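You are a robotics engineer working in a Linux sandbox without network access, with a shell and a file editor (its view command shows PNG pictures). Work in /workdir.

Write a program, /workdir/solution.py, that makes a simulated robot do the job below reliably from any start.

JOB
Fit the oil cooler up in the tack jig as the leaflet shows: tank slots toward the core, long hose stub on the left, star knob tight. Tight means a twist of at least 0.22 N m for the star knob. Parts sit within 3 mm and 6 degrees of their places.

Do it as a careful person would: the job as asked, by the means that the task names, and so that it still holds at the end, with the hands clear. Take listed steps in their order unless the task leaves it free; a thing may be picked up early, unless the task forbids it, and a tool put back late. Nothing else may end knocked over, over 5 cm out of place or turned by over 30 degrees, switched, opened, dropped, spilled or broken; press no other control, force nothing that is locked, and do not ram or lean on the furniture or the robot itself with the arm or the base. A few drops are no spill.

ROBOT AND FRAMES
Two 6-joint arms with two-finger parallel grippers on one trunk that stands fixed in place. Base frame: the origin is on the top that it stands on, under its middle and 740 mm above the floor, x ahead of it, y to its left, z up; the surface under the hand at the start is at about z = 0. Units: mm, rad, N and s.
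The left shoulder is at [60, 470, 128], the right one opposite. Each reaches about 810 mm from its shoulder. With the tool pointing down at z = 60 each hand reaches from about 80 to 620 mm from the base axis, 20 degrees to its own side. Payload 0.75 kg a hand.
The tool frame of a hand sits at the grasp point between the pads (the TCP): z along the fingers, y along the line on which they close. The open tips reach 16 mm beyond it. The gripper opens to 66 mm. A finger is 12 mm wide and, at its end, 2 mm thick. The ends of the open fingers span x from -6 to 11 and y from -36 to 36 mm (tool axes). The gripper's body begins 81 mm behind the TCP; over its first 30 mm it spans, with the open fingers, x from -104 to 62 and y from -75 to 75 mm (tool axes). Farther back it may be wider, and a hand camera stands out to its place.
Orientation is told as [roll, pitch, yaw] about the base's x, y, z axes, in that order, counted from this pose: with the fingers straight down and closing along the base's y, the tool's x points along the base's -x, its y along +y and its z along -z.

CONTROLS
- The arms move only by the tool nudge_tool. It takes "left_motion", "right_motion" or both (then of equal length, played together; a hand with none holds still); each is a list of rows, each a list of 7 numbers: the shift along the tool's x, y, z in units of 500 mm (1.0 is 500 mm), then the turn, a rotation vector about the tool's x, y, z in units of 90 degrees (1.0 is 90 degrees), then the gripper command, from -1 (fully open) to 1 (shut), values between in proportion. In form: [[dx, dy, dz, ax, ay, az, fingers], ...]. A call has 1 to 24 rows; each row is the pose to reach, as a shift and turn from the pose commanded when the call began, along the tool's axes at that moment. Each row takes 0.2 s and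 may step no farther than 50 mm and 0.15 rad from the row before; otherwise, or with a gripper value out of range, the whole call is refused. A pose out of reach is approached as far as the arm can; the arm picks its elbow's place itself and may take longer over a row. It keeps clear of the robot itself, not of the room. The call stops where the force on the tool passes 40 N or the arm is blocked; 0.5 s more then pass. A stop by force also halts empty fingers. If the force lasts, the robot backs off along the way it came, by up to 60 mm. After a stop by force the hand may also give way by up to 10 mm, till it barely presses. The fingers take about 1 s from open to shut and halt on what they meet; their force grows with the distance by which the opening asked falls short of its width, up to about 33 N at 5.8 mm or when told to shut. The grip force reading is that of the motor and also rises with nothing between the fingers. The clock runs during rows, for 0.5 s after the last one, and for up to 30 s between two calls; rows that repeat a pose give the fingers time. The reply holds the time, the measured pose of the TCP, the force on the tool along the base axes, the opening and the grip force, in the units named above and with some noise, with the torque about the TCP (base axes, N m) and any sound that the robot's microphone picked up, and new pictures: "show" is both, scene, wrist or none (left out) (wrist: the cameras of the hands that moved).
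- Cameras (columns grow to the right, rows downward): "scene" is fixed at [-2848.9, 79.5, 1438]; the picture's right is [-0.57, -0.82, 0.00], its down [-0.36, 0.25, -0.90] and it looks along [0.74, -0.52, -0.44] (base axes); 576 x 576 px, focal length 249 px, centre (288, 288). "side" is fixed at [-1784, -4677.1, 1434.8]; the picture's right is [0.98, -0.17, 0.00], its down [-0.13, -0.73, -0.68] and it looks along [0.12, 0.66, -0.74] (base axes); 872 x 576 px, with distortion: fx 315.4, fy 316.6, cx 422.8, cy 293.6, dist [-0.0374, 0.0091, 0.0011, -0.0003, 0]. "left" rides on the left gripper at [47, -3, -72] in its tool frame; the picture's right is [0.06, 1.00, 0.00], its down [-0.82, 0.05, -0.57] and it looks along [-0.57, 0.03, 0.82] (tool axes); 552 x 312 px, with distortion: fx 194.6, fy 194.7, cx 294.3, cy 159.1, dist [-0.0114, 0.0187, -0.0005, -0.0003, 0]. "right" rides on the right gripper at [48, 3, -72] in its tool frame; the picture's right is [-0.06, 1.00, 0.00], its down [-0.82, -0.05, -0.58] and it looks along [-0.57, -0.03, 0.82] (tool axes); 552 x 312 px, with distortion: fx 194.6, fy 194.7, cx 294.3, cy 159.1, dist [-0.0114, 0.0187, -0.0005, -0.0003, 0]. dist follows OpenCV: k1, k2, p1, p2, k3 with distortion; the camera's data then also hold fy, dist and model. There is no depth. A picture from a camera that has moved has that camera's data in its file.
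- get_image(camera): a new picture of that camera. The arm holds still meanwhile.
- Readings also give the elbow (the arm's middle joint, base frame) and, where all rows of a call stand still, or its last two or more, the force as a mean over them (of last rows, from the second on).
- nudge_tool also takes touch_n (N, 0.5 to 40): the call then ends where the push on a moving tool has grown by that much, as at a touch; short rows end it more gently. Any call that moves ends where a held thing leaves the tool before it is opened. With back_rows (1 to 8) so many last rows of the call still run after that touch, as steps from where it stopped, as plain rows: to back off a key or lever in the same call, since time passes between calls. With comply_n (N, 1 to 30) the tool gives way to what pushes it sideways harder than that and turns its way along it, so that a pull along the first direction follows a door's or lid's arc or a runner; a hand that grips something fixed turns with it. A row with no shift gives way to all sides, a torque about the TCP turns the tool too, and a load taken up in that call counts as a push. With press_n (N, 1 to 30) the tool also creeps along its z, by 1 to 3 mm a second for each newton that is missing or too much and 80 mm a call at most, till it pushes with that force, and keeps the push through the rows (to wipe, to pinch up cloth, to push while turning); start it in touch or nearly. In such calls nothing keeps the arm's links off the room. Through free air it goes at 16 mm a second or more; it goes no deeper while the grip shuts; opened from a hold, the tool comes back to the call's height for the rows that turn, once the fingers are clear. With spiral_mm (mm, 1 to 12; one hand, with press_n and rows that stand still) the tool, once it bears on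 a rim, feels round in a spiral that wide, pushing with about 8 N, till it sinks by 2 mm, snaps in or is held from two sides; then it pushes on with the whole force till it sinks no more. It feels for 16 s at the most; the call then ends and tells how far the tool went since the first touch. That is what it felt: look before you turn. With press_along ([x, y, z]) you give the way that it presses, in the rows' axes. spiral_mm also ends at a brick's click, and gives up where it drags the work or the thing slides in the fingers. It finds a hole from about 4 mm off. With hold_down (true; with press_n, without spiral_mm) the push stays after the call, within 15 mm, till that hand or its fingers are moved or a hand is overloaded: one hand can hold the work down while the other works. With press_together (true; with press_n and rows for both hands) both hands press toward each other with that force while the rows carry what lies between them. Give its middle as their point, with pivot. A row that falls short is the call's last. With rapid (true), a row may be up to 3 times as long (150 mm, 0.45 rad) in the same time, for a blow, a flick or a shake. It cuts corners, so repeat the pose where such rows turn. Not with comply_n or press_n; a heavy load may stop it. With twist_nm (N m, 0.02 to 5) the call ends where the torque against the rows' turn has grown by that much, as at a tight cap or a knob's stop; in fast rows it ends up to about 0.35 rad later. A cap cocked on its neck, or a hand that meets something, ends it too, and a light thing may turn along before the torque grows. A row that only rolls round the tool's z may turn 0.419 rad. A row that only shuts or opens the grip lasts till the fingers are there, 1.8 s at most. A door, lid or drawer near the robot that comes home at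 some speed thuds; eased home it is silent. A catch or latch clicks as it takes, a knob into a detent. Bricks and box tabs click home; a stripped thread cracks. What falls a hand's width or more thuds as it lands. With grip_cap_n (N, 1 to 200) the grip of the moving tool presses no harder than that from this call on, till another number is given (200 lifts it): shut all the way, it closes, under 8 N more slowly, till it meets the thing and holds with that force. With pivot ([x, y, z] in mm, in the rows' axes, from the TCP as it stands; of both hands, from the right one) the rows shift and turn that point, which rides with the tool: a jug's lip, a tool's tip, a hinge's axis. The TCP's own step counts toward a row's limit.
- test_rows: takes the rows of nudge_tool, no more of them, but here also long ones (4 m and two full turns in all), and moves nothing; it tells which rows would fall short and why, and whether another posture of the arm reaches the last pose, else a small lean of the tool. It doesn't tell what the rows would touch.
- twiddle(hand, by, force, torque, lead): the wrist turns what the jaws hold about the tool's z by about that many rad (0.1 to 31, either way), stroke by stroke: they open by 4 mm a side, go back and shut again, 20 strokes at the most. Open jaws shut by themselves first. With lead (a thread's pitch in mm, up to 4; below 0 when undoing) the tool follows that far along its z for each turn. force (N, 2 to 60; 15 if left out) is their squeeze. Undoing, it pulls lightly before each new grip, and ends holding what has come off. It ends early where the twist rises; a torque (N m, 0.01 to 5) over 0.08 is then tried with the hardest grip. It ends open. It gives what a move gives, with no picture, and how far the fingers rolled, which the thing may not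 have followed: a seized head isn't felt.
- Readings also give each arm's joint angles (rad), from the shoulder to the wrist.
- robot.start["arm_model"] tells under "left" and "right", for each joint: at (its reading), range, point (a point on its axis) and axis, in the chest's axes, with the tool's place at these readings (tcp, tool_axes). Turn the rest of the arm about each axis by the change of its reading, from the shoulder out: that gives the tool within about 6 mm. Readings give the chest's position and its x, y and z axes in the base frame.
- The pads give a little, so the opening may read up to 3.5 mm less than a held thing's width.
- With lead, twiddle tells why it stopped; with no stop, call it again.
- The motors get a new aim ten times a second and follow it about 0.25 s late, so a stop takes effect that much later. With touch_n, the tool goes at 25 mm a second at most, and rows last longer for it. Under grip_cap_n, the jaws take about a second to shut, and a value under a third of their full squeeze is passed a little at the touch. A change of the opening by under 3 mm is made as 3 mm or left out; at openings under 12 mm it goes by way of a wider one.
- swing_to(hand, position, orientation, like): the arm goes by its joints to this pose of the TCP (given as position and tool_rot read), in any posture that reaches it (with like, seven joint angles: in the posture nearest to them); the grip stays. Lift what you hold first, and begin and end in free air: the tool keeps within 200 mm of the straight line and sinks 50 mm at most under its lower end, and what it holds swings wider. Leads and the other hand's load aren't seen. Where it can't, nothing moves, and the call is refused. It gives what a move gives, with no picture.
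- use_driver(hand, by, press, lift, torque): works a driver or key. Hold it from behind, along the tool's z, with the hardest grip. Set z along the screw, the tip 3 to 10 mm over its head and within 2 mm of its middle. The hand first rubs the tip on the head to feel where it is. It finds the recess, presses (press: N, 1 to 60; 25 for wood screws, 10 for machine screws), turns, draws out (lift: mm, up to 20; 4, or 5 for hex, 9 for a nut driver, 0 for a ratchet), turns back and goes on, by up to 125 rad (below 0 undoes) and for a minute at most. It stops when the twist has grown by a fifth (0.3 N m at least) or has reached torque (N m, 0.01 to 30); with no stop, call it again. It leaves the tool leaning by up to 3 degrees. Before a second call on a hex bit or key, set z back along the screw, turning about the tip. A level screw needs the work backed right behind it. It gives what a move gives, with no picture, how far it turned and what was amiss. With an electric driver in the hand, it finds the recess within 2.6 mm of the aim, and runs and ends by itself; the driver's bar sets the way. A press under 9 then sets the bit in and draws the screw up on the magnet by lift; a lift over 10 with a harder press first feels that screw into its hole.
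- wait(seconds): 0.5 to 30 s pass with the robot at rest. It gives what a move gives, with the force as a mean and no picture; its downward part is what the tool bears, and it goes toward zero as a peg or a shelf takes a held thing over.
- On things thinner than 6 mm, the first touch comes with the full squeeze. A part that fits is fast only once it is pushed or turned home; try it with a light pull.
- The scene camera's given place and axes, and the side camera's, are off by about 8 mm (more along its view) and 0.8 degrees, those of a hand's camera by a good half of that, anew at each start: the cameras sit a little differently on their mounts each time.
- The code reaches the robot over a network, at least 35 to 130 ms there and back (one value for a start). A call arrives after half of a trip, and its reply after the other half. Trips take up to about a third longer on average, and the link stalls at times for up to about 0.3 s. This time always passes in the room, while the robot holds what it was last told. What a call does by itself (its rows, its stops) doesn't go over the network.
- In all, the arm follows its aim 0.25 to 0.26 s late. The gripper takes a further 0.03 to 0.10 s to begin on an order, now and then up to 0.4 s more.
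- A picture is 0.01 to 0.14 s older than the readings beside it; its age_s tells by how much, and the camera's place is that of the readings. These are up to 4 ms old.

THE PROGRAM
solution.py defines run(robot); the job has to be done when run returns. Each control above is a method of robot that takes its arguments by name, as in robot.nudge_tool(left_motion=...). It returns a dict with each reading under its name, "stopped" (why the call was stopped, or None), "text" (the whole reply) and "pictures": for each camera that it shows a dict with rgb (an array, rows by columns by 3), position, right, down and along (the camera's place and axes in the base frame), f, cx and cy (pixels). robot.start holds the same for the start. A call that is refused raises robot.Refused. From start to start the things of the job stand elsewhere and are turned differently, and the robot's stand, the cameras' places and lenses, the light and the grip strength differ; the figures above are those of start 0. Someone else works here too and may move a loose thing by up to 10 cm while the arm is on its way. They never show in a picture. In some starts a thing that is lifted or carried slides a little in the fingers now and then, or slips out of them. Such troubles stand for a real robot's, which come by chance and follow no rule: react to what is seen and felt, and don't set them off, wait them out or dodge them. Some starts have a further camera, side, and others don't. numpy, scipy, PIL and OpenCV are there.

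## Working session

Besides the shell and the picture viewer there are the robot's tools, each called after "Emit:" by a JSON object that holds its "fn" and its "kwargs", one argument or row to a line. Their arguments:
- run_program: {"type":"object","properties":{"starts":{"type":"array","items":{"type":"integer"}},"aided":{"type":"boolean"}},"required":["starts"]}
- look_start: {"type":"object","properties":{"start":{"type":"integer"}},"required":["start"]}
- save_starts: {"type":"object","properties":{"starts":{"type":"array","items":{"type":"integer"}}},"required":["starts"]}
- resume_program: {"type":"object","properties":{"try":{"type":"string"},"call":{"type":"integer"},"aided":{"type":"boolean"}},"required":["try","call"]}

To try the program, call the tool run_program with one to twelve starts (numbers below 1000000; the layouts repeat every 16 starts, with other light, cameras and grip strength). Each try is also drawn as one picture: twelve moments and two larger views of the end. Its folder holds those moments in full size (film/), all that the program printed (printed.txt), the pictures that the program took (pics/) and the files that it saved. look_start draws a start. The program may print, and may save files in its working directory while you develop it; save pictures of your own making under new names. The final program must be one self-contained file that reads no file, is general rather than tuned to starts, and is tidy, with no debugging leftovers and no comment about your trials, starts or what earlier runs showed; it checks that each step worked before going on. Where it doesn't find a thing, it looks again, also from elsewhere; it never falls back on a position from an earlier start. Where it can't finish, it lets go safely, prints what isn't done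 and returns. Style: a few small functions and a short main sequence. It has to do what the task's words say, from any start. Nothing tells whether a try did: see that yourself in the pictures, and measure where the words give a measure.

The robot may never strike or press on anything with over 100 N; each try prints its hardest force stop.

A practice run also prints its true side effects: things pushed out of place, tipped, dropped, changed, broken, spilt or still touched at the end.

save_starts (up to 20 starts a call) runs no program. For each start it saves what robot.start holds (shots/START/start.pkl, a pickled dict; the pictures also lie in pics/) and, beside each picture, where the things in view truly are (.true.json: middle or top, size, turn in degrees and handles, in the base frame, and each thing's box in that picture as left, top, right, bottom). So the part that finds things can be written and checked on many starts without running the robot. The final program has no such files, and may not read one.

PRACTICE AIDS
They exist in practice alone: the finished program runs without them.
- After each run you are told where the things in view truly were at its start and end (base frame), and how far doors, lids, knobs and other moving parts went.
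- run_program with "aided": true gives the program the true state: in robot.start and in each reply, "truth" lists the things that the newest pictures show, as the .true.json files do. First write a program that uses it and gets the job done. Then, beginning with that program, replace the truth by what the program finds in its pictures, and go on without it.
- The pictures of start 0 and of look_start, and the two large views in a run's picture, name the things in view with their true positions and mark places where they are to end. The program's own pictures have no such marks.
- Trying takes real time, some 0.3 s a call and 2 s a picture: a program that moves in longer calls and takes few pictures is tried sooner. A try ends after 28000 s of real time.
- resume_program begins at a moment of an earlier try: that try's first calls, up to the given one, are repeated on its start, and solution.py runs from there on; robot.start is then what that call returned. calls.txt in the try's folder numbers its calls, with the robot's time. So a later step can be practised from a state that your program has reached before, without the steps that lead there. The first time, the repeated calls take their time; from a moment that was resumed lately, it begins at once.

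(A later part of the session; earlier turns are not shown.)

View /workdir/tmp/a.png

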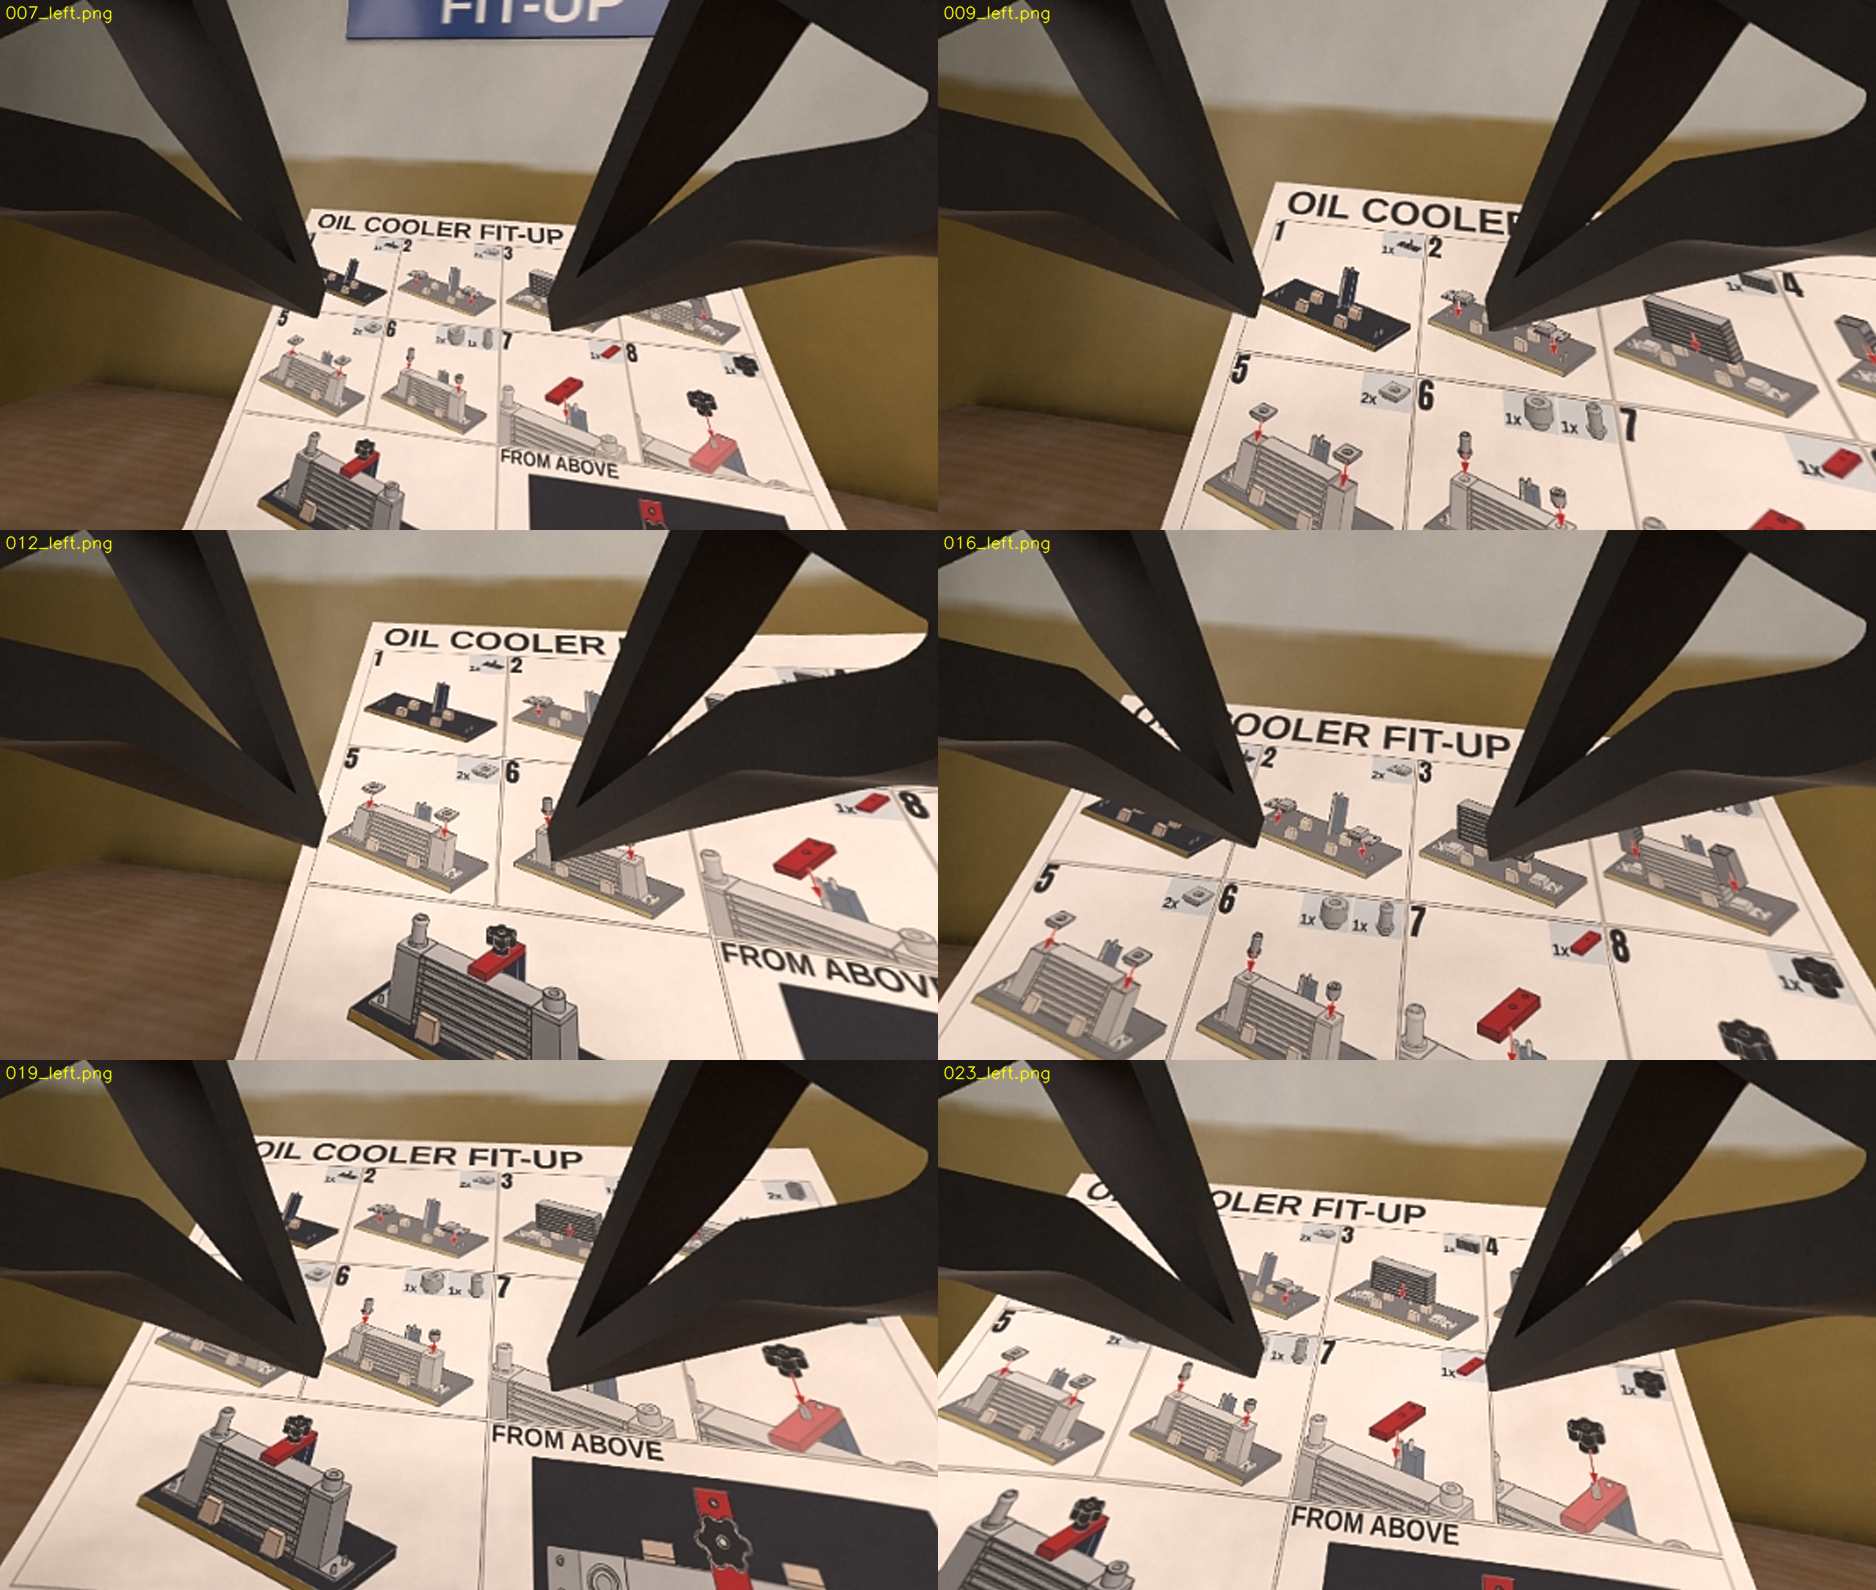

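View /workdir/tmp/b.png

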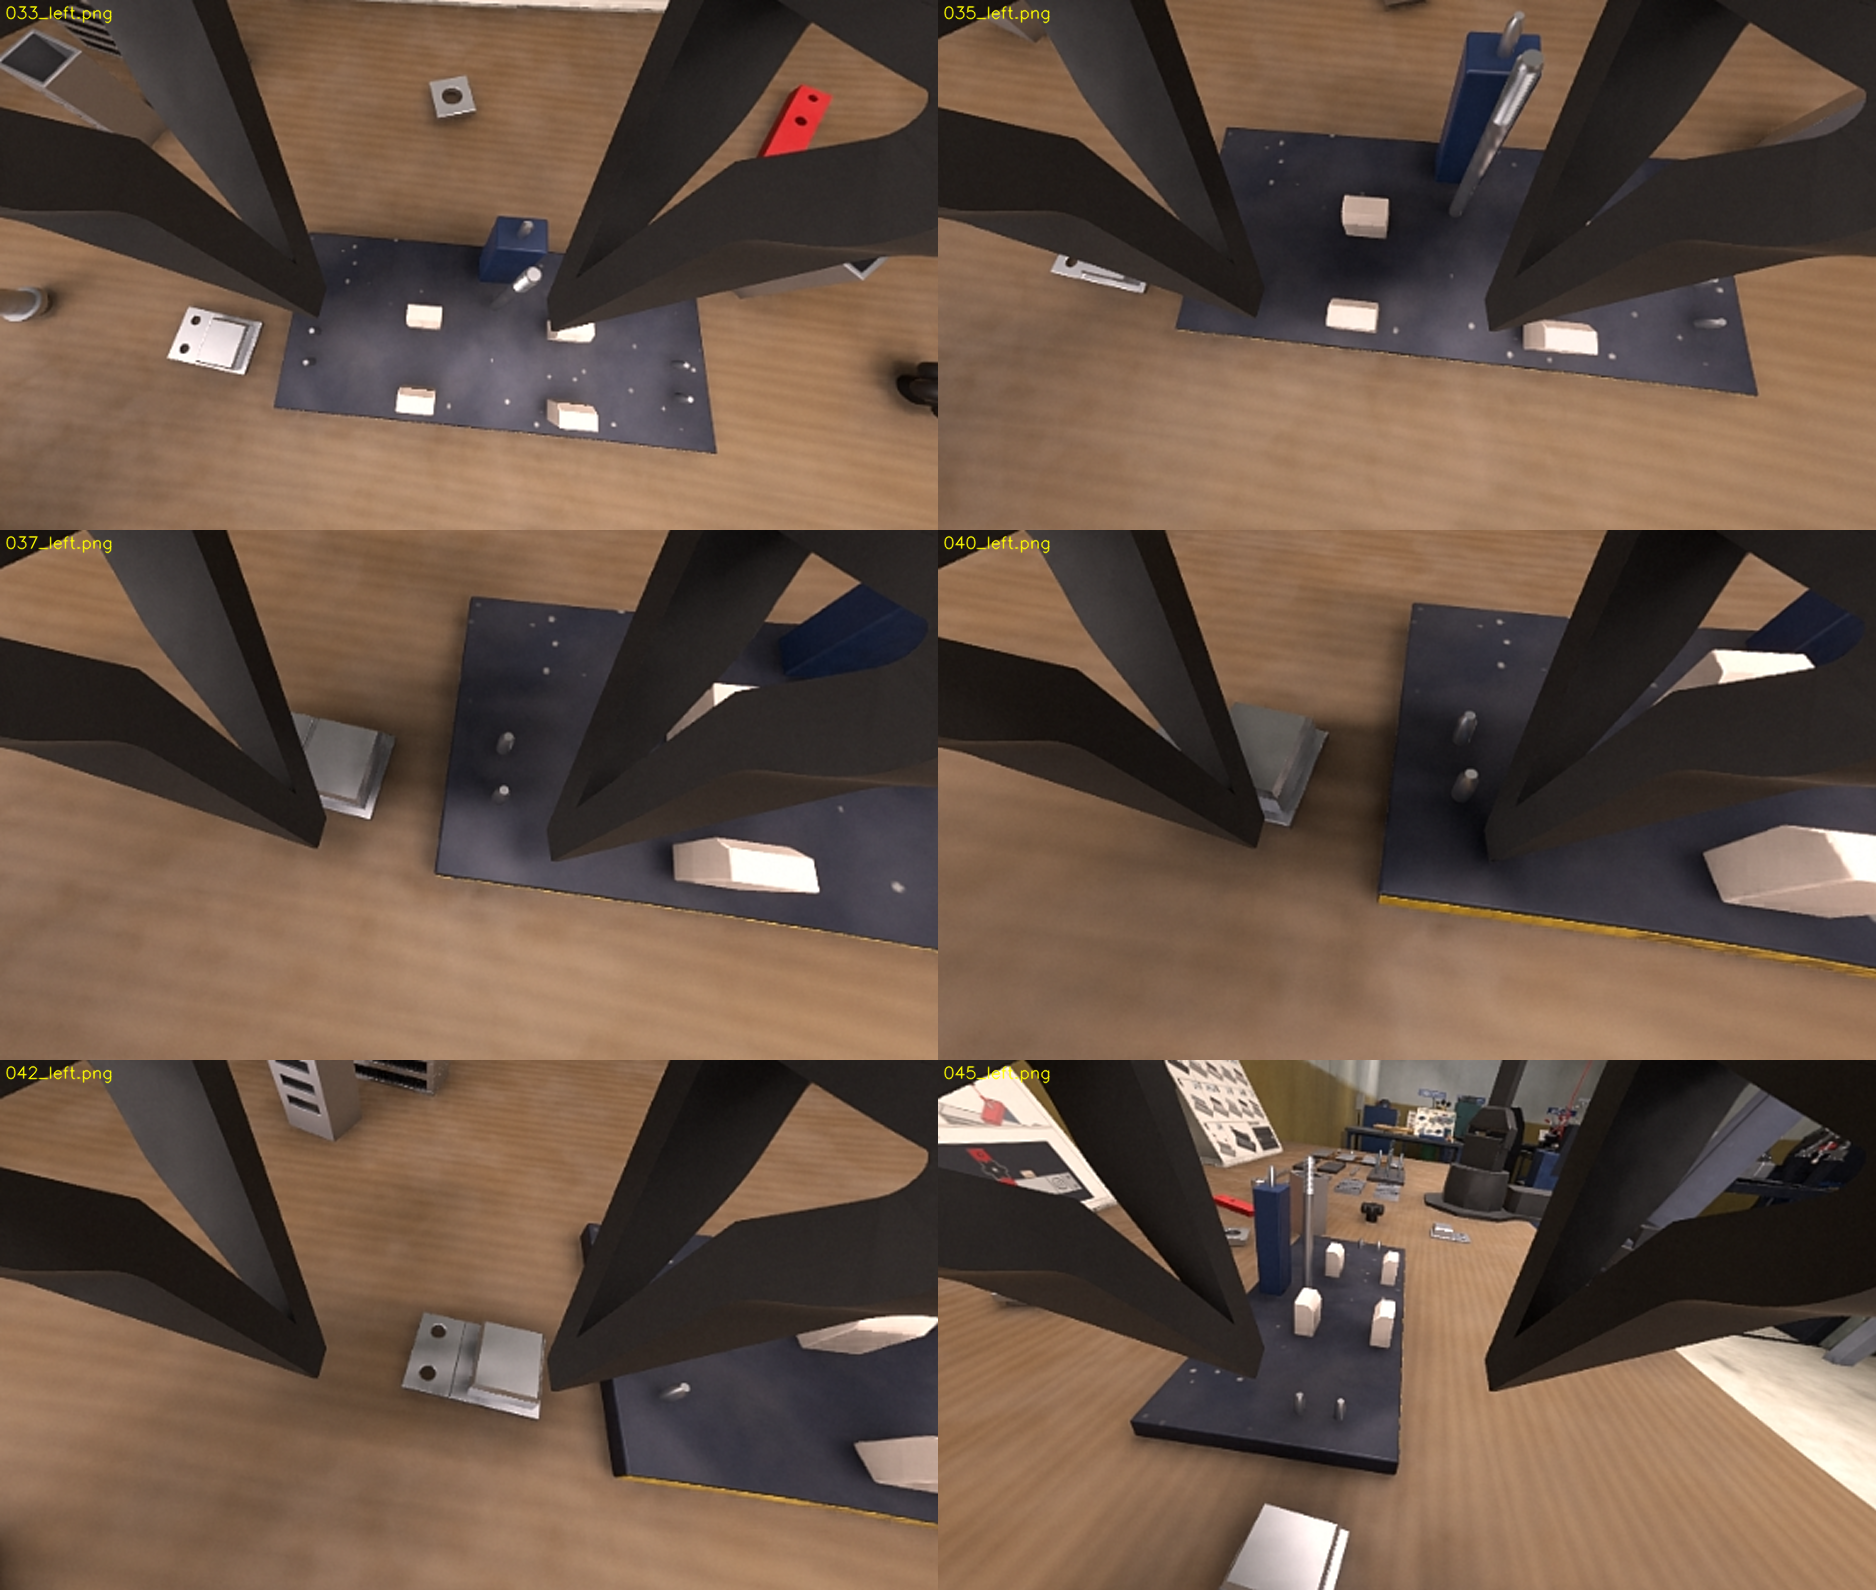

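```bash
cd /workdir; ls -la --time-style=full-iso runs/003_start0 | head; python3 -c "
import pickle,numpy as np
L=pickle.load(open('runs/003_start0/log.pkl','rb'))
h,o=L[3]
print(o['text'],o['taken'],{k:v for k,v in o['pictures'][h].items() if k!='rgb'}); print(o['truth'])
for s in range(16):
    d=pickle.load(open(f'shots/{s}/start.pkl','rb'))
    for h in ('left','right'):
        m=d['arm_model'][h]; P=np.array(m['point']);A=np.array(m['axis'])
        if s<3: print(s,h,P[1],np.linalg.norm(P[3]-P[1]),np.linalg.norm(P[5]-P[3]),np.linalg.norm(P[5]-m['tcp']), np.array(m['tcp'])+d['chest position']-d[h+'_position'],d['chest position'])
        p=d['pictures'][h]
        from scipy.spatial.transform import Rotation as Ro
        R=Ro.from_euler('xyz',d[h+'_tool_rot']).as_matrix()@np.diag([-1.,1,-1])
        C=np.array([p['right'],p['down'],p['along']]).T
        if s<8: print('    ',h,(R.T@(p['position']-d[h+'_position'])).round(1),(R.T@C).T.round(3).tolist())
"
```

```text
total 11032
drwxr-xr-x 4 agent agent     4096 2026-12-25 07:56:00.615218351 +0000 .
drwxr-xr-x 4 agent agent     4096 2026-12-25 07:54:59.075216836 +0000 ..
-rw-r--r-- 1 agent agent      803 1970-01-01 00:00:00.000000000 +0000 calls.txt
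drwxr-xr-x 2 agent agent     4096 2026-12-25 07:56:00.587218351 +0000 film
-rw-r--r-- 1 agent agent   880204 1970-01-01 00:00:00.000000000 +0000 film.png
-rw-r--r-- 1 agent agent 10385242 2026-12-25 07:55:49.811218085 +0000 log.pkl
drwxr-xr-x 2 agent agent     4096 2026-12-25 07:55:49.768075862 +0000 pics
-rw-r--r-- 1 agent agent     3774 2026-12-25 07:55:48.575218055 +0000 printed.txt
-rw-r--r-- 1 agent agent     1845 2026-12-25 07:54:59.087191614 +0000 solution.py
taken  {'position': array([512.5, 169.1, 240.2]), 'right': array([-0.0411,  0.9982, -0.0428]), 'down': array([0.0059, 0.0431, 0.999 ]), 'along': array([ 0.9992,  0.0408, -0.0077]), 'f': 194.6, 'cx': 294.3, 'cy': 159.1, 'fy': 194.7, 'dist': array([-0.0114,  0.0187, -0.0005, -0.0003,  0.    ]), 'model': 'radial', 'age_s': 0.029}
[{'name': 'small core', 'centre': [516.0, 384.0, 43.0], 'size': [160.0, 40.0, 86.0], 'yaw': 76.0, 'tilt': 0, 'foot_top_z': [0.0, 86.0]}, {'name': 'hold-down strap', 'centre': [471.0, -207.0, 5.0], 'size': [26.0, 94.0, 10.0], 'yaw': -119.0, 'tilt': 0, 'foot_top_z': [0.0, 10.0]}, {'name': 'slotted tank', 'centre': [428.0, 387.0, 38.0], 'size': [36.0, 40.0, 76.0], 'yaw': -21.0, 'tilt': 0, 'foot_top_z': [0.0, 76.0]}, {'name': 'tank lid', 'centre': [481.0, 98.0, 6.0], 'size': [36.0, 40.0, 12.0], 'yaw': 107.0, 'tilt': 0, 'foot_top_z': [0.0, 12.0]}, {'name': 'slotted tank', 'centre': [342.0, -149.0, 38.0], 'size': [36.0, 40.0, 76.0], 'yaw': 43.0, 'tilt': 0, 'foot_top_z': [0.0, 76.0]}, {'name': 'tank lid', 'centre': [413.0, -71.0, 6.0], 'size': [36.0, 40.0, 12.0], 'yaw': -164.0, 'tilt': 0, 'foot_top_z': [0.0, 12.0]}, {'name': 'short threaded boss', 'centre': [483.0, -329.0, 12.0], 'size': [26.0, 26.0, 24.0], 'yaw': -110.0, 'tilt': 0, 'foot_top_z': [0.0, 24.0]}, {'name': 'star knob', 'centre': [261.0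, -250.0, 14.0], 'size': [42.0, 38.0, 27.0], 'yaw': -150.0, 'tilt': 0, 'foot_top_z': [0.0, 27.0]}, {'name': 'leaflet', 'centre': [701.0, 68.0, 133.0], 'size': [420.0, 193.0, 265.0], 'yaw': -89.0, 'tilt': 0, 'foot_top_z': [0.0, 265.0]}, {'name': 'wide fin', 'centre': [332.0, -495.0, 5.0], 'size': [139.0, 54.0, 10.0], 'yaw': -90.0, 'tilt': 0, 'foot_top_z': [0.0, 10.0]}, {'name': 'wide fin', 'centre': [247.0, -495.0, 5.0], 'size': [139.0, 54.0, 10.0], 'yaw': -90.0, 'tilt': 0, 'foot_top_z': [0.0, 10.0]}, {'name': 'narrow fin', 'centre': [407.0, -495.0, 5.0], 'size': [160.0, 33.0, 10.0], 'yaw': -90.0, 'tilt': 0, 'foot_top_z': [0.0, 10.0]}, {'name': 'tack jig', 'centre': [271.0, 50.0, 61.0], 'size': [310.0, 135.0, 122.0], 'yaw': -90.0, 'tilt': 0, 'foot_top_z': [0.0, 122.0]}, {'name': 'long bar', 'centre': [505.0, -495.0, 5.0], 'size': [160.0, 10.0, 10.0], 'yaw': -90.0, 'tilt': 0, 'foot_top_z': [0.0, 10.0]}]
0 left [ 60. 470.   0.] 305.91209521691025 300.04288026880425 199.7181514034215 [ 0.1 -0.3 -0.1] [0.2, -0.2, 127.9]
     left [ 47.5  -2.2 -70.5] [[0.061, 0.998, 0.0], [-0.817, 0.051, -0.574], [-0.573, 0.035, 0.819]]
0 right [  60. -470.    0.] 305.884945690369 300.0290152635241 199.7312944933768 [ 0.3 -0.4 -0.2] [0.2, -0.2, 127.9]
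     right [ 49.    2.7 -72. ] [[-0.059, 0.998, -0.001], [-0.816, -0.049, -0.576], [-0.575, -0.033, 0.818]]
1 left [ 60. 470.   0.] 305.85460598133875 299.95761367233206 199.71725013127934 [ 0.1  0.1 -0.2] [0.0, 0.1, 127.8]
     left [ 47.4  -2.5 -71. ] [[0.06, 0.998, 0.001], [-0.816, 0.05, -0.576], [-0.575, 0.034, 0.817]]
1 right [  60. -470.    0.] 305.868648278963 300.0144829837387 199.73066865156187 [ 0.00000000e+00  7.10542736e-15 -2.00000000e-01] [0.0, 0.1, 127.8]
     right [ 48.4   3.  -72. ] [[-0.059, 0.998, 0.0], [-0.816, -0.048, -0.576], [-0.575, -0.034, 0.818]]
2 left [ 60. 470.   0.] 305.9239447967419 299.95061260147475 199.72693859367092 [ 0.   0.1 -0.2] [0.0, -0.0, 127.8]
     left [ 46.8  -2.8 -71. ] [[0.059, 0.998, 0.001], [-0.818, 0.048, -0.574], [-0.573, 0.033, 0.819]]
2 right [  60. -470.    0.] 305.9033017147739 299.95728029171084 199.7315698631541 [-0.1  0.  -0.1] [0.0, -0.0, 127.8]
     right [ 46.7   3.7 -72.2] [[-0.061, 0.998, -0.0], [-0.817, -0.05, -0.574], [-0.573, -0.035, 0.819]]
     left [ 47.5  -3.4 -70.6] [[0.062, 0.998, -0.0], [-0.817, 0.05, -0.575], [-0.574, 0.036, 0.818]]
     right [ 46.4   2.  -72.2] [[-0.058, 0.998, 0.001], [-0.816, -0.047, -0.576], [-0.575, -0.034, 0.818]]
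     left [ 48.   -2.4 -70.6] [[0.061, 0.998, 0.0], [-0.817, 0.05, -0.574], [-0.573, 0.035, 0.819]]
     right [ 48.7   2.3 -72. ] [[-0.06, 0.998, -0.001], [-0.817, -0.049, -0.574], [-0.573, -0.034, 0.819]]
     left [ 47.1  -2.9 -70.9] [[0.06, 0.998, -0.004], [-0.817, 0.047, -0.575], [-0.574, 0.037, 0.818]]
     right [ 46.2   3.7 -71.9] [[-0.06, 0.998, -0.003], [-0.817, -0.051, -0.575], [-0.574, -0.033, 0.818]]
     left [ 47.   -3.7 -70.7] [[0.06, 0.998, -0.003], [-0.817, 0.047, -0.575], [-0.574, 0.037, 0.818]]
     right [ 46.3   3.5 -72.3] [[-0.061, 0.998, -0.002], [-0.816, -0.051, -0.576], [-0.575, -0.033, 0.817]]
     left [ 47.2  -2.9 -71.1] [[0.061, 0.998, -0.001], [-0.817, 0.049, -0.574], [-0.573, 0.036, 0.819]]
     right [ 46.8   3.6 -71.9] [[-0.059, 0.998, -0.001], [-0.817, -0.048, -0.574], [-0.573, -0.033, 0.819]]
```

```bash
cd /workdir; cat > kin.py <<'EOF'
import numpy as np
from scipy.spatial.transform import Rotation
DOWN = np.diag([-1.0, 1.0, -1.0])
UPPER_ARM, UPPER_BEND, FOREARM, HAND = 305.94, np.arctan(0.2), 300.0, 199.7
FLANGE = np.array([[0.0, 0, 1], [0, 1, 0], [-1, 0, 0]])
LOW = np.array([-3.05, -1.81, 0.035, -3.05, -1.83, -3.05])
HIGH = np.array([3.05, 1.22, 3.10, 3.05, 2.199, 3.05])
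def pose(p=(0,0,0), R=None):
    T=np.eye(4);T[:3,3]=p
    if R is not None: T[:3,:3]=R
    return T
def turn(v): return Rotation.from_rotvec(v).as_matrix()
def rotvec(R): return Rotation.from_matrix(R).as_rotvec()
def rx(a): c,s=np.cos(a),np.sin(a); return np.array([[1,0,0],[0,c,-s],[0,s,c]])
def ry(a): c,s=np.cos(a),np.sin(a); return np.array([[c,0,s],[0,1,0],[-s,0,c]])
def rz(a): c,s=np.cos(a),np.sin(a); return np.array([[c,-s,0],[s,c,0],[0,0,1]])
inv=np.linalg.inv
def rpy(r): return Rotation.from_euler('xyz',r).as_matrix()@DOWN
SH={'left':np.array([60,470,128.]),'right':np.array([60,-470,128.])}
def chain(h,q):
    R1=rz(q[0]);R2=R1@ry(q[1]);R3=R2@ry(q[2]-np.pi/2);R4=R3@rx(q[3]);R5=R4@ry(q[4]);R6=R5@rx(q[5])
    s=SH[h];e=s+R2@[60,0,300];w=e+R3[:,0]*FOREARM
    axes=np.array([[0,0,1],R1[:,1],R1[:,1],R3[:,0],R4[:,1],R5[:,0]])
    return pose(w+R6[:,0]*HAND,R6@FLANGE),axes,np.array([s,s,e,w,w,w])
def fk(h,q): return chain(h,q)[0]
def ik(h,T):
    w=T[:3,3]-HAND*T[:3,2]-SH[h]
    az=np.arctan2(w[1],w[0]);r=np.hypot(w[0],w[1]);d=np.linalg.norm(w)
    if d>UPPER_ARM+FOREARM-.5: return None
    a=np.arccos((UPPER_ARM**2+d*d-FOREARM**2)/(2*UPPER_ARM*d))
    b=np.arccos((UPPER_ARM**2+FOREARM**2-d*d)/(2*UPPER_ARM*FOREARM))
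    q2=np.arctan2(r,w[2])-a-UPPER_BEND;q3=np.pi-b+UPPER_BEND
    M=(rz(az)@ry(q2+q3-np.pi/2)).T@T[:3,:3]@FLANGE.T
    return np.array([az,q2,q3,np.arctan2(M[1,0],-M[2,0]),np.arccos(np.clip(M[0,0],-1,1)),np.arctan2(M[0,1],M[0,2])])
def reach(h,T,m=.06):
    q=ik(h,T)
    return q is not None and q[2]>.45 and (q>LOW+m).all() and (q<HIGH-m).all() and q[4]>.15
def between(A,B,k):
    return pose(A[:3,3]+(B[:3,3]-A[:3,3])*k,A[:3,:3]@turn(rotvec(A[:3,:3].T@B[:3,:3])*k))
LOG=[]
class Arm:
    def __init__(s,robot,h):
        s.r=robot;s.h=h;s.g=-1;s.take(robot.start);s.cmd=s.read.copy()
    def take(s,o):
        s.o=o;s.read=pose(o[s.h+'_position'],rpy(o[s.h+'_tool_rot']))
    def play(s,poses,g=None,**kw):
        if g is not None: s.g=g
        for i in range(0,len(poses),24):
            part=poses[i:i+24];rows=[]
            for P in part:
                D=inv(s.cmd)@P
                rows.append([*(D[:3,3]/500),*(rotvec(D[:3,:3])/(np.pi/2)),s.g])
            o=s.r.nudge_tool(**{s.h+'_motion':[[float(x) for x in r] for r in rows]},**kw)
            s.take(o);s.cmd=part[-1].copy()
            extra=[l for l in o['text'].split('\n') if not l.startswith(('t:','left_','right_','chest','left joints','right joints'))]
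            if extra: print('  note',extra)
            LOG.append(dict(kind='move',h=s.h,cmd=s.cmd.copy(),read=s.read.copy(),o={k:v for k,v in o.items() if k!='pictures'}))
            if o['stopped']:
                s.cmd=s.read.copy();break
        return o
    def line(s,T,g=None,step=35,hold=1,**kw):
        D=inv(s.cmd)@T
        n=int(max(np.linalg.norm(D[:3,3])/step,np.linalg.norm(rotvec(D[:3,:3]))/.13))+1
        return s.play([between(s.cmd,T,k/n) for k in range(1,n+1)]+[T]*hold,g,**kw)
    def joints(s,T,g=None,hold=1):
        a,b=ik(s.h,s.cmd),ik(s.h,T)
        n=1
        while True:
            P=[fk(s.h,a+(b-a)*k/n) for k in range(n+1)]
            Ds=[inv(x)@y for x,y in zip(P,P[1:])]
            if all(np.linalg.norm(D[:3,3])<42 and np.linalg.norm(rotvec(D[:3,:3]))<.14 for D in Ds):break
            n+=1
        return s.play(P[1:]+[T]*hold,g)
    def pic(s,tag=''):
        o=s.r.get_image(camera=s.h)
        LOG.append(dict(kind='pic',h=s.h,tag=tag,cmd=s.cmd.copy(),read=s.read.copy(),o=s.o,pic=o['pictures'][s.h],truth=o.get('truth')));return o
EOF
python3 -c "
from kin import *
import pickle
for s in range(3):
  d=pickle.load(open(f'shots/{s}/start.pkl','rb'))
  for h in ('left','right'):
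    m=d['arm_model'][h];T=pose(np.array(m['tcp'])+[0,0,128],np.array(m['tool_axes']).T)
    q=ik(h,T);print(q.round(4),m['at'],np.abs(fk(h,q)-T).max())
"
cat > solution.py <<'EOF'
import sys;sys.path.insert(0,'/workdir')
from kin import *
import pickle
def run(robot):
    L=Arm(robot,'left');R=Arm(robot,'right')
    R.joints(pose([250,-300,250],DOWN))
    for A,T in ((L,pose([260,100,170],rpy([0,0,-np.pi/2]))),(R,pose([260,-60,150],rpy([0,0,np.pi/2])))):
        A.joints(T)
        o=robot.swing_to(hand=A.h,position=list(T[:3,3]),orientation=list(Rotation.from_matrix(T[:3,:3]@DOWN).as_euler('xyz')))
        print(o['text']);A.take(o)
        q=ik(A.h,T)
        amp=np.array([.03,.03,.03,.06,.06,.06])
        for k in list(range(0,13))+list(range(11,-13,-1))+list(range(-11,1)):
            A.play([fk(A.h,q+amp*k/12)])
        for i in range(3):
            o=robot.wait(seconds=2);print(o[A.h+'_position'],o[A.h+'_tool_rot'])
        for rep in range(3):
            A.play([fk(A.h,q+amp*(rep-1))])
            A.play([fk(A.h,q+amp*(-.8)**i) for i in range(16)]+[T])
        A.joints(pose([250,300 if A is L else -300,250],DOWN))
    pickle.dump(LOG,open('log.pkl','wb'))
EOF
```

```text
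[-6.3510e-01 -1.8880e-01  1.5215e+00 -1.3000e-03  1.8216e+00 -6.3410e-01] [0.63513, -0.1871, 0.0, 1.51948, 0.00175, 1.82247, 0.63338] 0.0023782279451438626
[1.1008e+00 5.8360e-01 7.5690e-01 1.0000e-04 1.8187e+00 1.0979e+00] [1.1006, 0.58538, 0.0, 0.75468, 0.00087, 1.81968, 1.09711] 0.007979343484464607
[-6.4520e-01 -1.3210e-01  1.4633e+00  1.1000e-03  1.8237e+00 -6.4340e-01] [0.64507, -0.13055, 0.0, 1.46136, -0.0007, 1.82474, 0.64246] 0.0009135447866697177
[0.9581 0.5581 0.7998 0.     1.8008 0.9541] [0.95784, 0.56025, 0.0, 0.79727, 0.0007, 1.80188, 0.9533] 0.010276255271151058
[-0.5546  0.1149  1.4681  0.0022  1.5748 -0.5519] [0.55449, 0.11659, 0.0, 1.46608, -0.00175, 1.57586, 0.55083] 0.007796573724704103
[1.1087e+00 6.4730e-01 6.4460e-01 1.3000e-03 1.8673e+00 1.1063e+00] [1.10846, 0.64979, 0.0, 0.64088, 0.00209, 1.86872, 1.10549] 0.008530905558842505
```

Emit:
{"fn": "run_program", "kwargs": {
  "starts": [0,3]
}}

```text
start 0: the program crashed; ended at 57 s after 57 calls; force stops 0; side effects: none; picture: runs/004_start0/film.png
truly, at the start (base frame, mm): small core middle [516.0, 384.0, 43.0], turned 76.0 degrees; hold-down strap middle [471.0, -207.0, 5.0], turned -119.0 degrees; foot plate middle [246.0, 264.0, 8.0], turned 83.0 degrees; slotted tank middle [428.0, 387.0, 38.0], turned -21.0 degrees; tank lid middle [481.0, 98.0, 6.0], turned 107.0 degrees; slotted tank middle [342.0, -149.0, 38.0], turned 43.0 degrees; tank lid middle [413.0, -71.0, 6.0], turned -164.0 degrees; long hose stub middle [261.0, 409.0, 22.0], turned 125.0 degrees; short threaded boss middle [483.0, -329.0, 12.0], turned -110.0 degrees; star knob middle [261.0, -250.0, 14.0], turned -150.0 degrees; tack jig middle [271.0, 50.0, 61.0], turned -90.0 degrees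; leaflet middle [701.0, 68.0, 133.0], turned -89.0 degrees
truly, at the end (base frame, mm): small core middle [516.0, 384.0, 43.0], turned 76.0 degrees; hold-down strap middle [471.0, -207.0, 5.0], turned -119.0 degrees; foot plate middle [246.0, 264.0, 8.0], turned 83.0 degrees; slotted tank middle [428.0, 387.0, 38.0], turned -21.0 degrees; tank lid middle [481.0, 98.0, 6.0], turned 107.0 degrees; slotted tank middle [342.0, -149.0, 38.0], turned 43.0 degrees; tank lid middle [413.0, -71.0, 6.0], turned -164.0 degrees; long hose stub middle [261.0, 409.0, 22.0], turned 125.0 degrees; short threaded boss middle [483.0, -329.0, 12.0], turned -110.0 degrees; star knob middle [261.0, -250.0, 14.0], turned -150.0 degrees; tack jig middle [271.0, 50.0, 61.0], turned -90.0 degrees; wide fin middle [247.0, -495.0, 5.0], turned -90.0 degrees; wide fin middle [332.0, -495.0, 5.0], turned -90.0 degrees; narrow fin middle [407.0, -495.0, 5.0], turned -90.0 degrees; long bar middle [460.0, -495.0, 5.0], turned -90.0 degrees; long bar middle [505.0, -495.0, 5.0], turned -90.0 degrees
t: 6.6
left_position: [260.6, 100.2, 168.0]
left_tool_rot: [0.0, 0.007, -1.569]
left_ft_force: [0.5, -0.9, 1.9]
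left_wrist_torque: [0.13, 0.1, 0.0]
left_grip_width: 66.0
left_finger_force: 0.0
left_joint angles: [1.075, 0.223, 0.0, 1.48, -0.003, 1.443, -0.494]
left_elbow: [118.9, 360.0, 407.1]
right_position: [250.6, -300.4, 250.0]
right_tool_rot: [0.004, 0.002, -0.004]
right_ft_force: [2.7, 2.3, 3.1]
right_wrist_torque: [-0.13, 0.12, -0.01]
right_grip_width: 66.0
right_finger_force: 0.1
right_joint angles: [0.724, -0.342, 0.0, 1.848, 0.005, 1.634, 0.728]
right_elbow: [27.1, -499.0, 430.9]
chest position: [0.2, -0.2, 127.9]
chest axes: [[1.0, 0.0, 0.0], [0.0, 1.0, 0.0], [0.0, 0.0, 1.0]]
[258.6, 99.5, 165.6] [-0.005, 0.007, -1.571]
[258.7, 99.8, 165.2] [-0.007, 0.009, -1.571]
[258.7, 100.0, 164.8] [-0.007, 0.01, -1.571]
Traceback (most recent call last):
  File "solution.py", line 19, in run
    A.play([fk(A.h,q+amp*(-.8)**i) for i in range(16)]+[T])
    ~~~~~~^^^^^^^^^^^^^^^^^^^^^^^^^^^^^^^^^^^^^^^^^^^^^^^^^
  File "/workdir/kin.py", line 53, in play
    o=s.r.nudge_tool(**{s.h+'_motion':[[float(x) for x in r] for r in rows]},**kw)
Refused: row 1 steps farther than a row can; nothing moved

start 3: the program crashed; ended at 55 s after 57 calls; force stops 0; side effects: none; picture: runs/004_start3/film.png
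truly, at the start (base frame, mm): small core middle [506.0, 381.0, 43.0], turned -18.0 degrees; hold-down strap middle [487.0, -15.0, 5.0], turned -34.0 degrees; foot plate middle [429.0, 204.0, 8.0], turned 148.0 degrees; slotted tank middle [343.0, 335.0, 38.0], turned 81.0 degrees; foot plate middle [426.0, -154.0, 8.0], turned 172.0 degrees; slotted tank middle [310.0, -160.0, 38.0], turned -135.0 degrees; tank lid middle [432.0, 94.0, 6.0], turned 138.0 degrees; long hose stub middle [230.0, 271.0, 22.0], turned 132.0 degrees; short threaded boss middle [446.0, -237.0, 12.0], turned -129.0 degrees; star knob middle [200.0, -169.0, 14.0], turned 125.0 degrees; tack jig middle [271.0, 50.0, 61.0], turned -90.0 degrees; leaflet middle [711.0, -5.0, 133.0], turned -90.0 degrees
truly, at the end (base frame, mm): small core middle [506.0, 381.0, 43.0], turned -18.0 degrees; hold-down strap middle [487.0, -15.0, 5.0], turned -34.0 degrees; foot plate middle [429.0, 204.0, 8.0], turned 148.0 degrees; slotted tank middle [343.0, 335.0, 38.0], turned 81.0 degrees; foot plate middle [426.0, -154.0, 8.0], turned 172.0 degrees; slotted tank middle [310.0, -160.0, 38.0], turned -135.0 degrees; tank lid middle [432.0, 94.0, 6.0], turned 138.0 degrees; long hose stub middle [230.0, 271.0, 22.0], turned 132.0 degrees; short threaded boss middle [446.0, -237.0, 12.0], turned -129.0 degrees; star knob middle [200.0, -169.0, 14.0], turned 125.0 degrees; tack jig middle [271.0, 50.0, 61.0], turned -90.0 degrees; wide fin middle [247.0, -495.0, 5.0], turned -90.0 degrees; wide fin middle [332.0, -495.0, 5.0], turned -90.0 degrees; narrow fin middle [407.0, -495.0, 5.0], turned -90.0 degrees; long bar middle [460.0, -495.0, 5.0], turned -90.0 degrees; long bar middle [505.0, -495.0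, 5.0], turned -90.0 degrees
t: 6.7
left_position: [260.3, 101.9, 165.2]
left_tool_rot: [-0.004, 0.016, -1.569]
left_ft_force: [-2.1, 3.0, -0.3]
left_wrist_torque: [0.0, -0.13, 0.0]
left_grip_width: 65.9
left_finger_force: 0.1
left_joint angles: [1.075, 0.227, 0.0, 1.485, -0.005, 1.447, -0.496]
left_elbow: [120.1, 359.9, 406.9]
right_position: [248.7, -301.6, 248.7]
right_tool_rot: [0.003, 0.005, 0.002]
right_ft_force: [2.0, 2.9, 0.9]
right_wrist_torque: [-0.11, 0.0, -0.03]
right_grip_width: 65.9
right_finger_force: 0.1
right_joint angles: [0.723, -0.347, 0.0, 1.857, 0.007, 1.634, 0.721]
right_elbow: [24.9, -500.0, 429.9]
chest position: [-0.2, 0.1, 127.9]
chest axes: [[1.0, 0.0, 0.0], [0.0, 1.0, 0.0], [0.0, 0.0, 1.0]]
[259.1, 99.4, 165.8] [-0.002, 0.007, -1.572]
[259.0, 99.7, 165.3] [-0.002, 0.009, -1.572]
[259.0, 100.1, 164.9] [-0.002, 0.009, -1.572]
Traceback (most recent call last):
  File "solution.py", line 19, in run
    A.play([fk(A.h,q+amp*(-.8)**i) for i in range(16)]+[T])
    ~~~~~~^^^^^^^^^^^^^^^^^^^^^^^^^^^^^^^^^^^^^^^^^^^^^^^^^
  File "/workdir/kin.py", line 53, in play
    o=s.r.nudge_tool(**{s.h+'_motion':[[float(x) for x in r] for r in rows]},**kw)
Refused: row 1 steps farther than a row can; nothing moved
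```

```bash
cd /workdir; sed -i 's/A.play(\[fk(A.h,q+amp\*(rep-1))\])/A.play([fk(A.h,q+amp*(rep-1))]);A.play([T])/; s/amp\*(-.8)\*\*i/amp*.7*(-.85)**i/' solution.py; grep -n amp solution.py
```

```text
12:        amp=np.array([.03,.03,.03,.06,.06,.06])
14:            A.play([fk(A.h,q+amp*k/12)])
18:            A.play([fk(A.h,q+amp*(rep-1))]);A.play([T])
19:            A.play([fk(A.h,q+amp*.7*(-.85)**i) for i in range(16)]+[T])
```

Emit:
{"fn": "run_program", "kwargs": {
  "starts": [3],
  "aided": true
}}

```text
start 3: the program crashed; ended at 56 s after 58 calls; force stops 0; side effects: none; picture: runs/005_start3/film.png
truly, at the start (base frame, mm): small core middle [506.0, 381.0, 43.0], turned -18.0 degrees; hold-down strap middle [487.0, -15.0, 5.0], turned -34.0 degrees; foot plate middle [429.0, 204.0, 8.0], turned 148.0 degrees; slotted tank middle [343.0, 335.0, 38.0], turned 81.0 degrees; foot plate middle [426.0, -154.0, 8.0], turned 172.0 degrees; slotted tank middle [310.0, -160.0, 38.0], turned -135.0 degrees; tank lid middle [432.0, 94.0, 6.0], turned 138.0 degrees; long hose stub middle [230.0, 271.0, 22.0], turned 132.0 degrees; short threaded boss middle [446.0, -237.0, 12.0], turned -129.0 degrees; star knob middle [200.0, -169.0, 14.0], turned 125.0 degrees; tack jig middle [271.0, 50.0, 61.0], turned -90.0 degrees; leaflet middle [711.0, -5.0, 133.0], turned -90.0 degrees
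truly, at the end (base frame, mm): small core middle [506.0, 381.0, 43.0], turned -18.0 degrees; hold-down strap middle [487.0, -15.0, 5.0], turned -34.0 degrees; foot plate middle [429.0, 204.0, 8.0], turned 148.0 degrees; slotted tank middle [343.0, 335.0, 38.0], turned 81.0 degrees; foot plate middle [426.0, -154.0, 8.0], turned 172.0 degrees; slotted tank middle [310.0, -160.0, 38.0], turned -135.0 degrees; tank lid middle [432.0, 94.0, 6.0], turned 138.0 degrees; long hose stub middle [230.0, 271.0, 22.0], turned 132.0 degrees; short threaded boss middle [446.0, -237.0, 12.0], turned -129.0 degrees; star knob middle [200.0, -169.0, 14.0], turned 125.0 degrees; tack jig middle [271.0, 50.0, 61.0], turned -90.0 degrees; wide fin middle [247.0, -495.0, 5.0], turned -90.0 degrees; wide fin middle [332.0, -495.0, 5.0], turned -90.0 degrees; narrow fin middle [407.0, -495.0, 5.0], turned -90.0 degrees; long bar middle [460.0, -495.0, 5.0], turned -90.0 degrees; long bar middle [505.0, -495.0, 5.0], turned -90.0 degrees
t: 6.7
left_position: [261.1, 101.7, 165.8]
left_tool_rot: [-0.002, 0.012, -1.567]
left_ft_force: [1.0, -1.2, 1.8]
left_wrist_torque: [0.04, -0.06, 0.01]
left_grip_width: 65.9
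left_finger_force: 0.2
left_joint angles: [1.073, 0.225, 0.0, 1.485, -0.003, 1.445, -0.496]
left_elbow: [120.1, 359.9, 406.9]
right_position: [248.4, -300.9, 248.6]
right_tool_rot: [0.005, 0.004, -0.004]
right_ft_force: [2.4, 1.5, 1.5]
right_wrist_torque: [-0.12, 0.04, -0.01]
right_grip_width: 65.9
right_finger_force: 0.1
right_joint angles: [0.726, -0.349, 0.0, 1.859, 0.007, 1.63, 0.728]
right_elbow: [24.9, -501.0, 430.1]
chest position: [-0.2, 0.1, 127.9]
chest axes: [[1.0, 0.0, 0.0], [0.0, 1.0, 0.0], [0.0, 0.0, 1.0]]
[259.0, 99.8, 165.5] [-0.007, 0.003, -1.571]
[259.1, 100.0, 165.1] [-0.007, 0.003, -1.573]
[259.1, 100.2, 164.8] [-0.007, 0.005, -1.573]
Traceback (most recent call last):
  File "solution.py", line 19, in run
    A.play([fk(A.h,q+amp*.7*(-.85)**i) for i in range(16)]+[T])
    ~~~~~~^^^^^^^^^^^^^^^^^^^^^^^^^^^^^^^^^^^^^^^^^^^^^^^^^^^^^
  File "/workdir/kin.py", line 53, in play
    o=s.r.nudge_tool(**{s.h+'_motion':[[float(x) for x in r] for r in rows]},**kw)
Refused: row 2 steps farther than a row can; nothing moved
```

```bash
cd /workdir; python3 - <<'EOF'
s=open('kin.py').read()
s=s.replace("""        if g is not None: s.g=g
        for i in""","""        if g is not None: s.g=g
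        out=[];last=s.cmd
        for P in poses:
            D=inv(last)@P;n=int(max(np.linalg.norm(D[:3,3])/48,np.linalg.norm(rotvec(D[:3,:3]))/.145))+1
            out+=[between(last,P,k/n) for k in range(1,n+1)];last=P
        poses=out
        for i in""")
open('kin.py','w').write(s)
EOF
cat > solution.py <<'EOF'
import sys;sys.path.insert(0,'/workdir')
from kin import *
import pickle
def run(robot):
  try:
    L=Arm(robot,'left');R=Arm(robot,'right')
    R.joints(pose([250,-300,250],DOWN))
    for A,T in ((L,pose([260,100,170],rpy([0,0,-np.pi/2]))),(R,pose([260,-60,150],rpy([0,0,np.pi/2])))):
        A.joints(T)
        o=robot.swing_to(hand=A.h,position=list(T[:3,3]),orientation=list(Rotation.from_matrix(T[:3,:3]@DOWN).as_euler('xyz')))
        q=ik(A.h,T)
        amp=np.array([.03,-.03,.03,.06,.06,.06])
        for k in list(range(0,13))+list(range(11,-13,-1))+list(range(-11,1)):
            A.play([fk(A.h,q+amp*k/12)])
        for rep in range(3):
            A.play([fk(A.h,q+amp*(rep-1))]);A.play([T])
            A.play([fk(A.h,q+amp*(-.85)**(i//2)) for i in range(20)]+[T])
        for i in range(6): A.play([T]*10)
        A.joints(pose([250,300 if A is L else -300,250],DOWN))
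  finally:
    pickle.dump(LOG,open('log.pkl','wb'))
EOF
```

```text
(no output)
```

Emit:
{"fn": "run_program", "kwargs": {
  "starts": [3],
  "aided": true
}}

```text
start 3: the program ran to its end; ended at 169 s after 135 calls; force stops 0; side effects: none; picture: runs/006_start3/film.png
truly, at the start (base frame, mm): small core middle [506.0, 381.0, 43.0], turned -18.0 degrees; hold-down strap middle [487.0, -15.0, 5.0], turned -34.0 degrees; foot plate middle [429.0, 204.0, 8.0], turned 148.0 degrees; slotted tank middle [343.0, 335.0, 38.0], turned 81.0 degrees; foot plate middle [426.0, -154.0, 8.0], turned 172.0 degrees; slotted tank middle [310.0, -160.0, 38.0], turned -135.0 degrees; tank lid middle [432.0, 94.0, 6.0], turned 138.0 degrees; long hose stub middle [230.0, 271.0, 22.0], turned 132.0 degrees; short threaded boss middle [446.0, -237.0, 12.0], turned -129.0 degrees; star knob middle [200.0, -169.0, 14.0], turned 125.0 degrees; tack jig middle [271.0, 50.0, 61.0], turned -90.0 degrees; leaflet middle [711.0, -5.0, 133.0], turned -90.0 degrees
truly, at the end (base frame, mm): small core middle [506.0, 381.0, 43.0], turned -18.0 degrees; hold-down strap middle [487.0, -15.0, 5.0], turned -34.0 degrees; foot plate middle [429.0, 204.0, 8.0], turned 148.0 degrees; slotted tank middle [343.0, 335.0, 38.0], turned 81.0 degrees; foot plate middle [426.0, -154.0, 8.0], turned 172.0 degrees; slotted tank middle [310.0, -160.0, 38.0], turned -135.0 degrees; tank lid middle [432.0, 94.0, 6.0], turned 138.0 degrees; long hose stub middle [230.0, 271.0, 22.0], turned 132.0 degrees; short threaded boss middle [446.0, -237.0, 12.0], turned -129.0 degrees; star knob middle [200.0, -169.0, 14.0], turned 125.0 degrees; wide fin middle [247.0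, -495.0, 5.0], turned -90.0 degrees; wide fin middle [332.0, -495.0, 5.0], turned -90.0 degrees; tack jig middle [271.0, 50.0, 61.0], turned -90.0 degrees; narrow fin middle [407.0, -495.0, 5.0], turned -90.0 degrees; long bar middle [460.0, -495.0, 5.0], turned -90.0 degrees; long bar middle [505.0, -495.0, 5.0], turned -90.0 degrees
```

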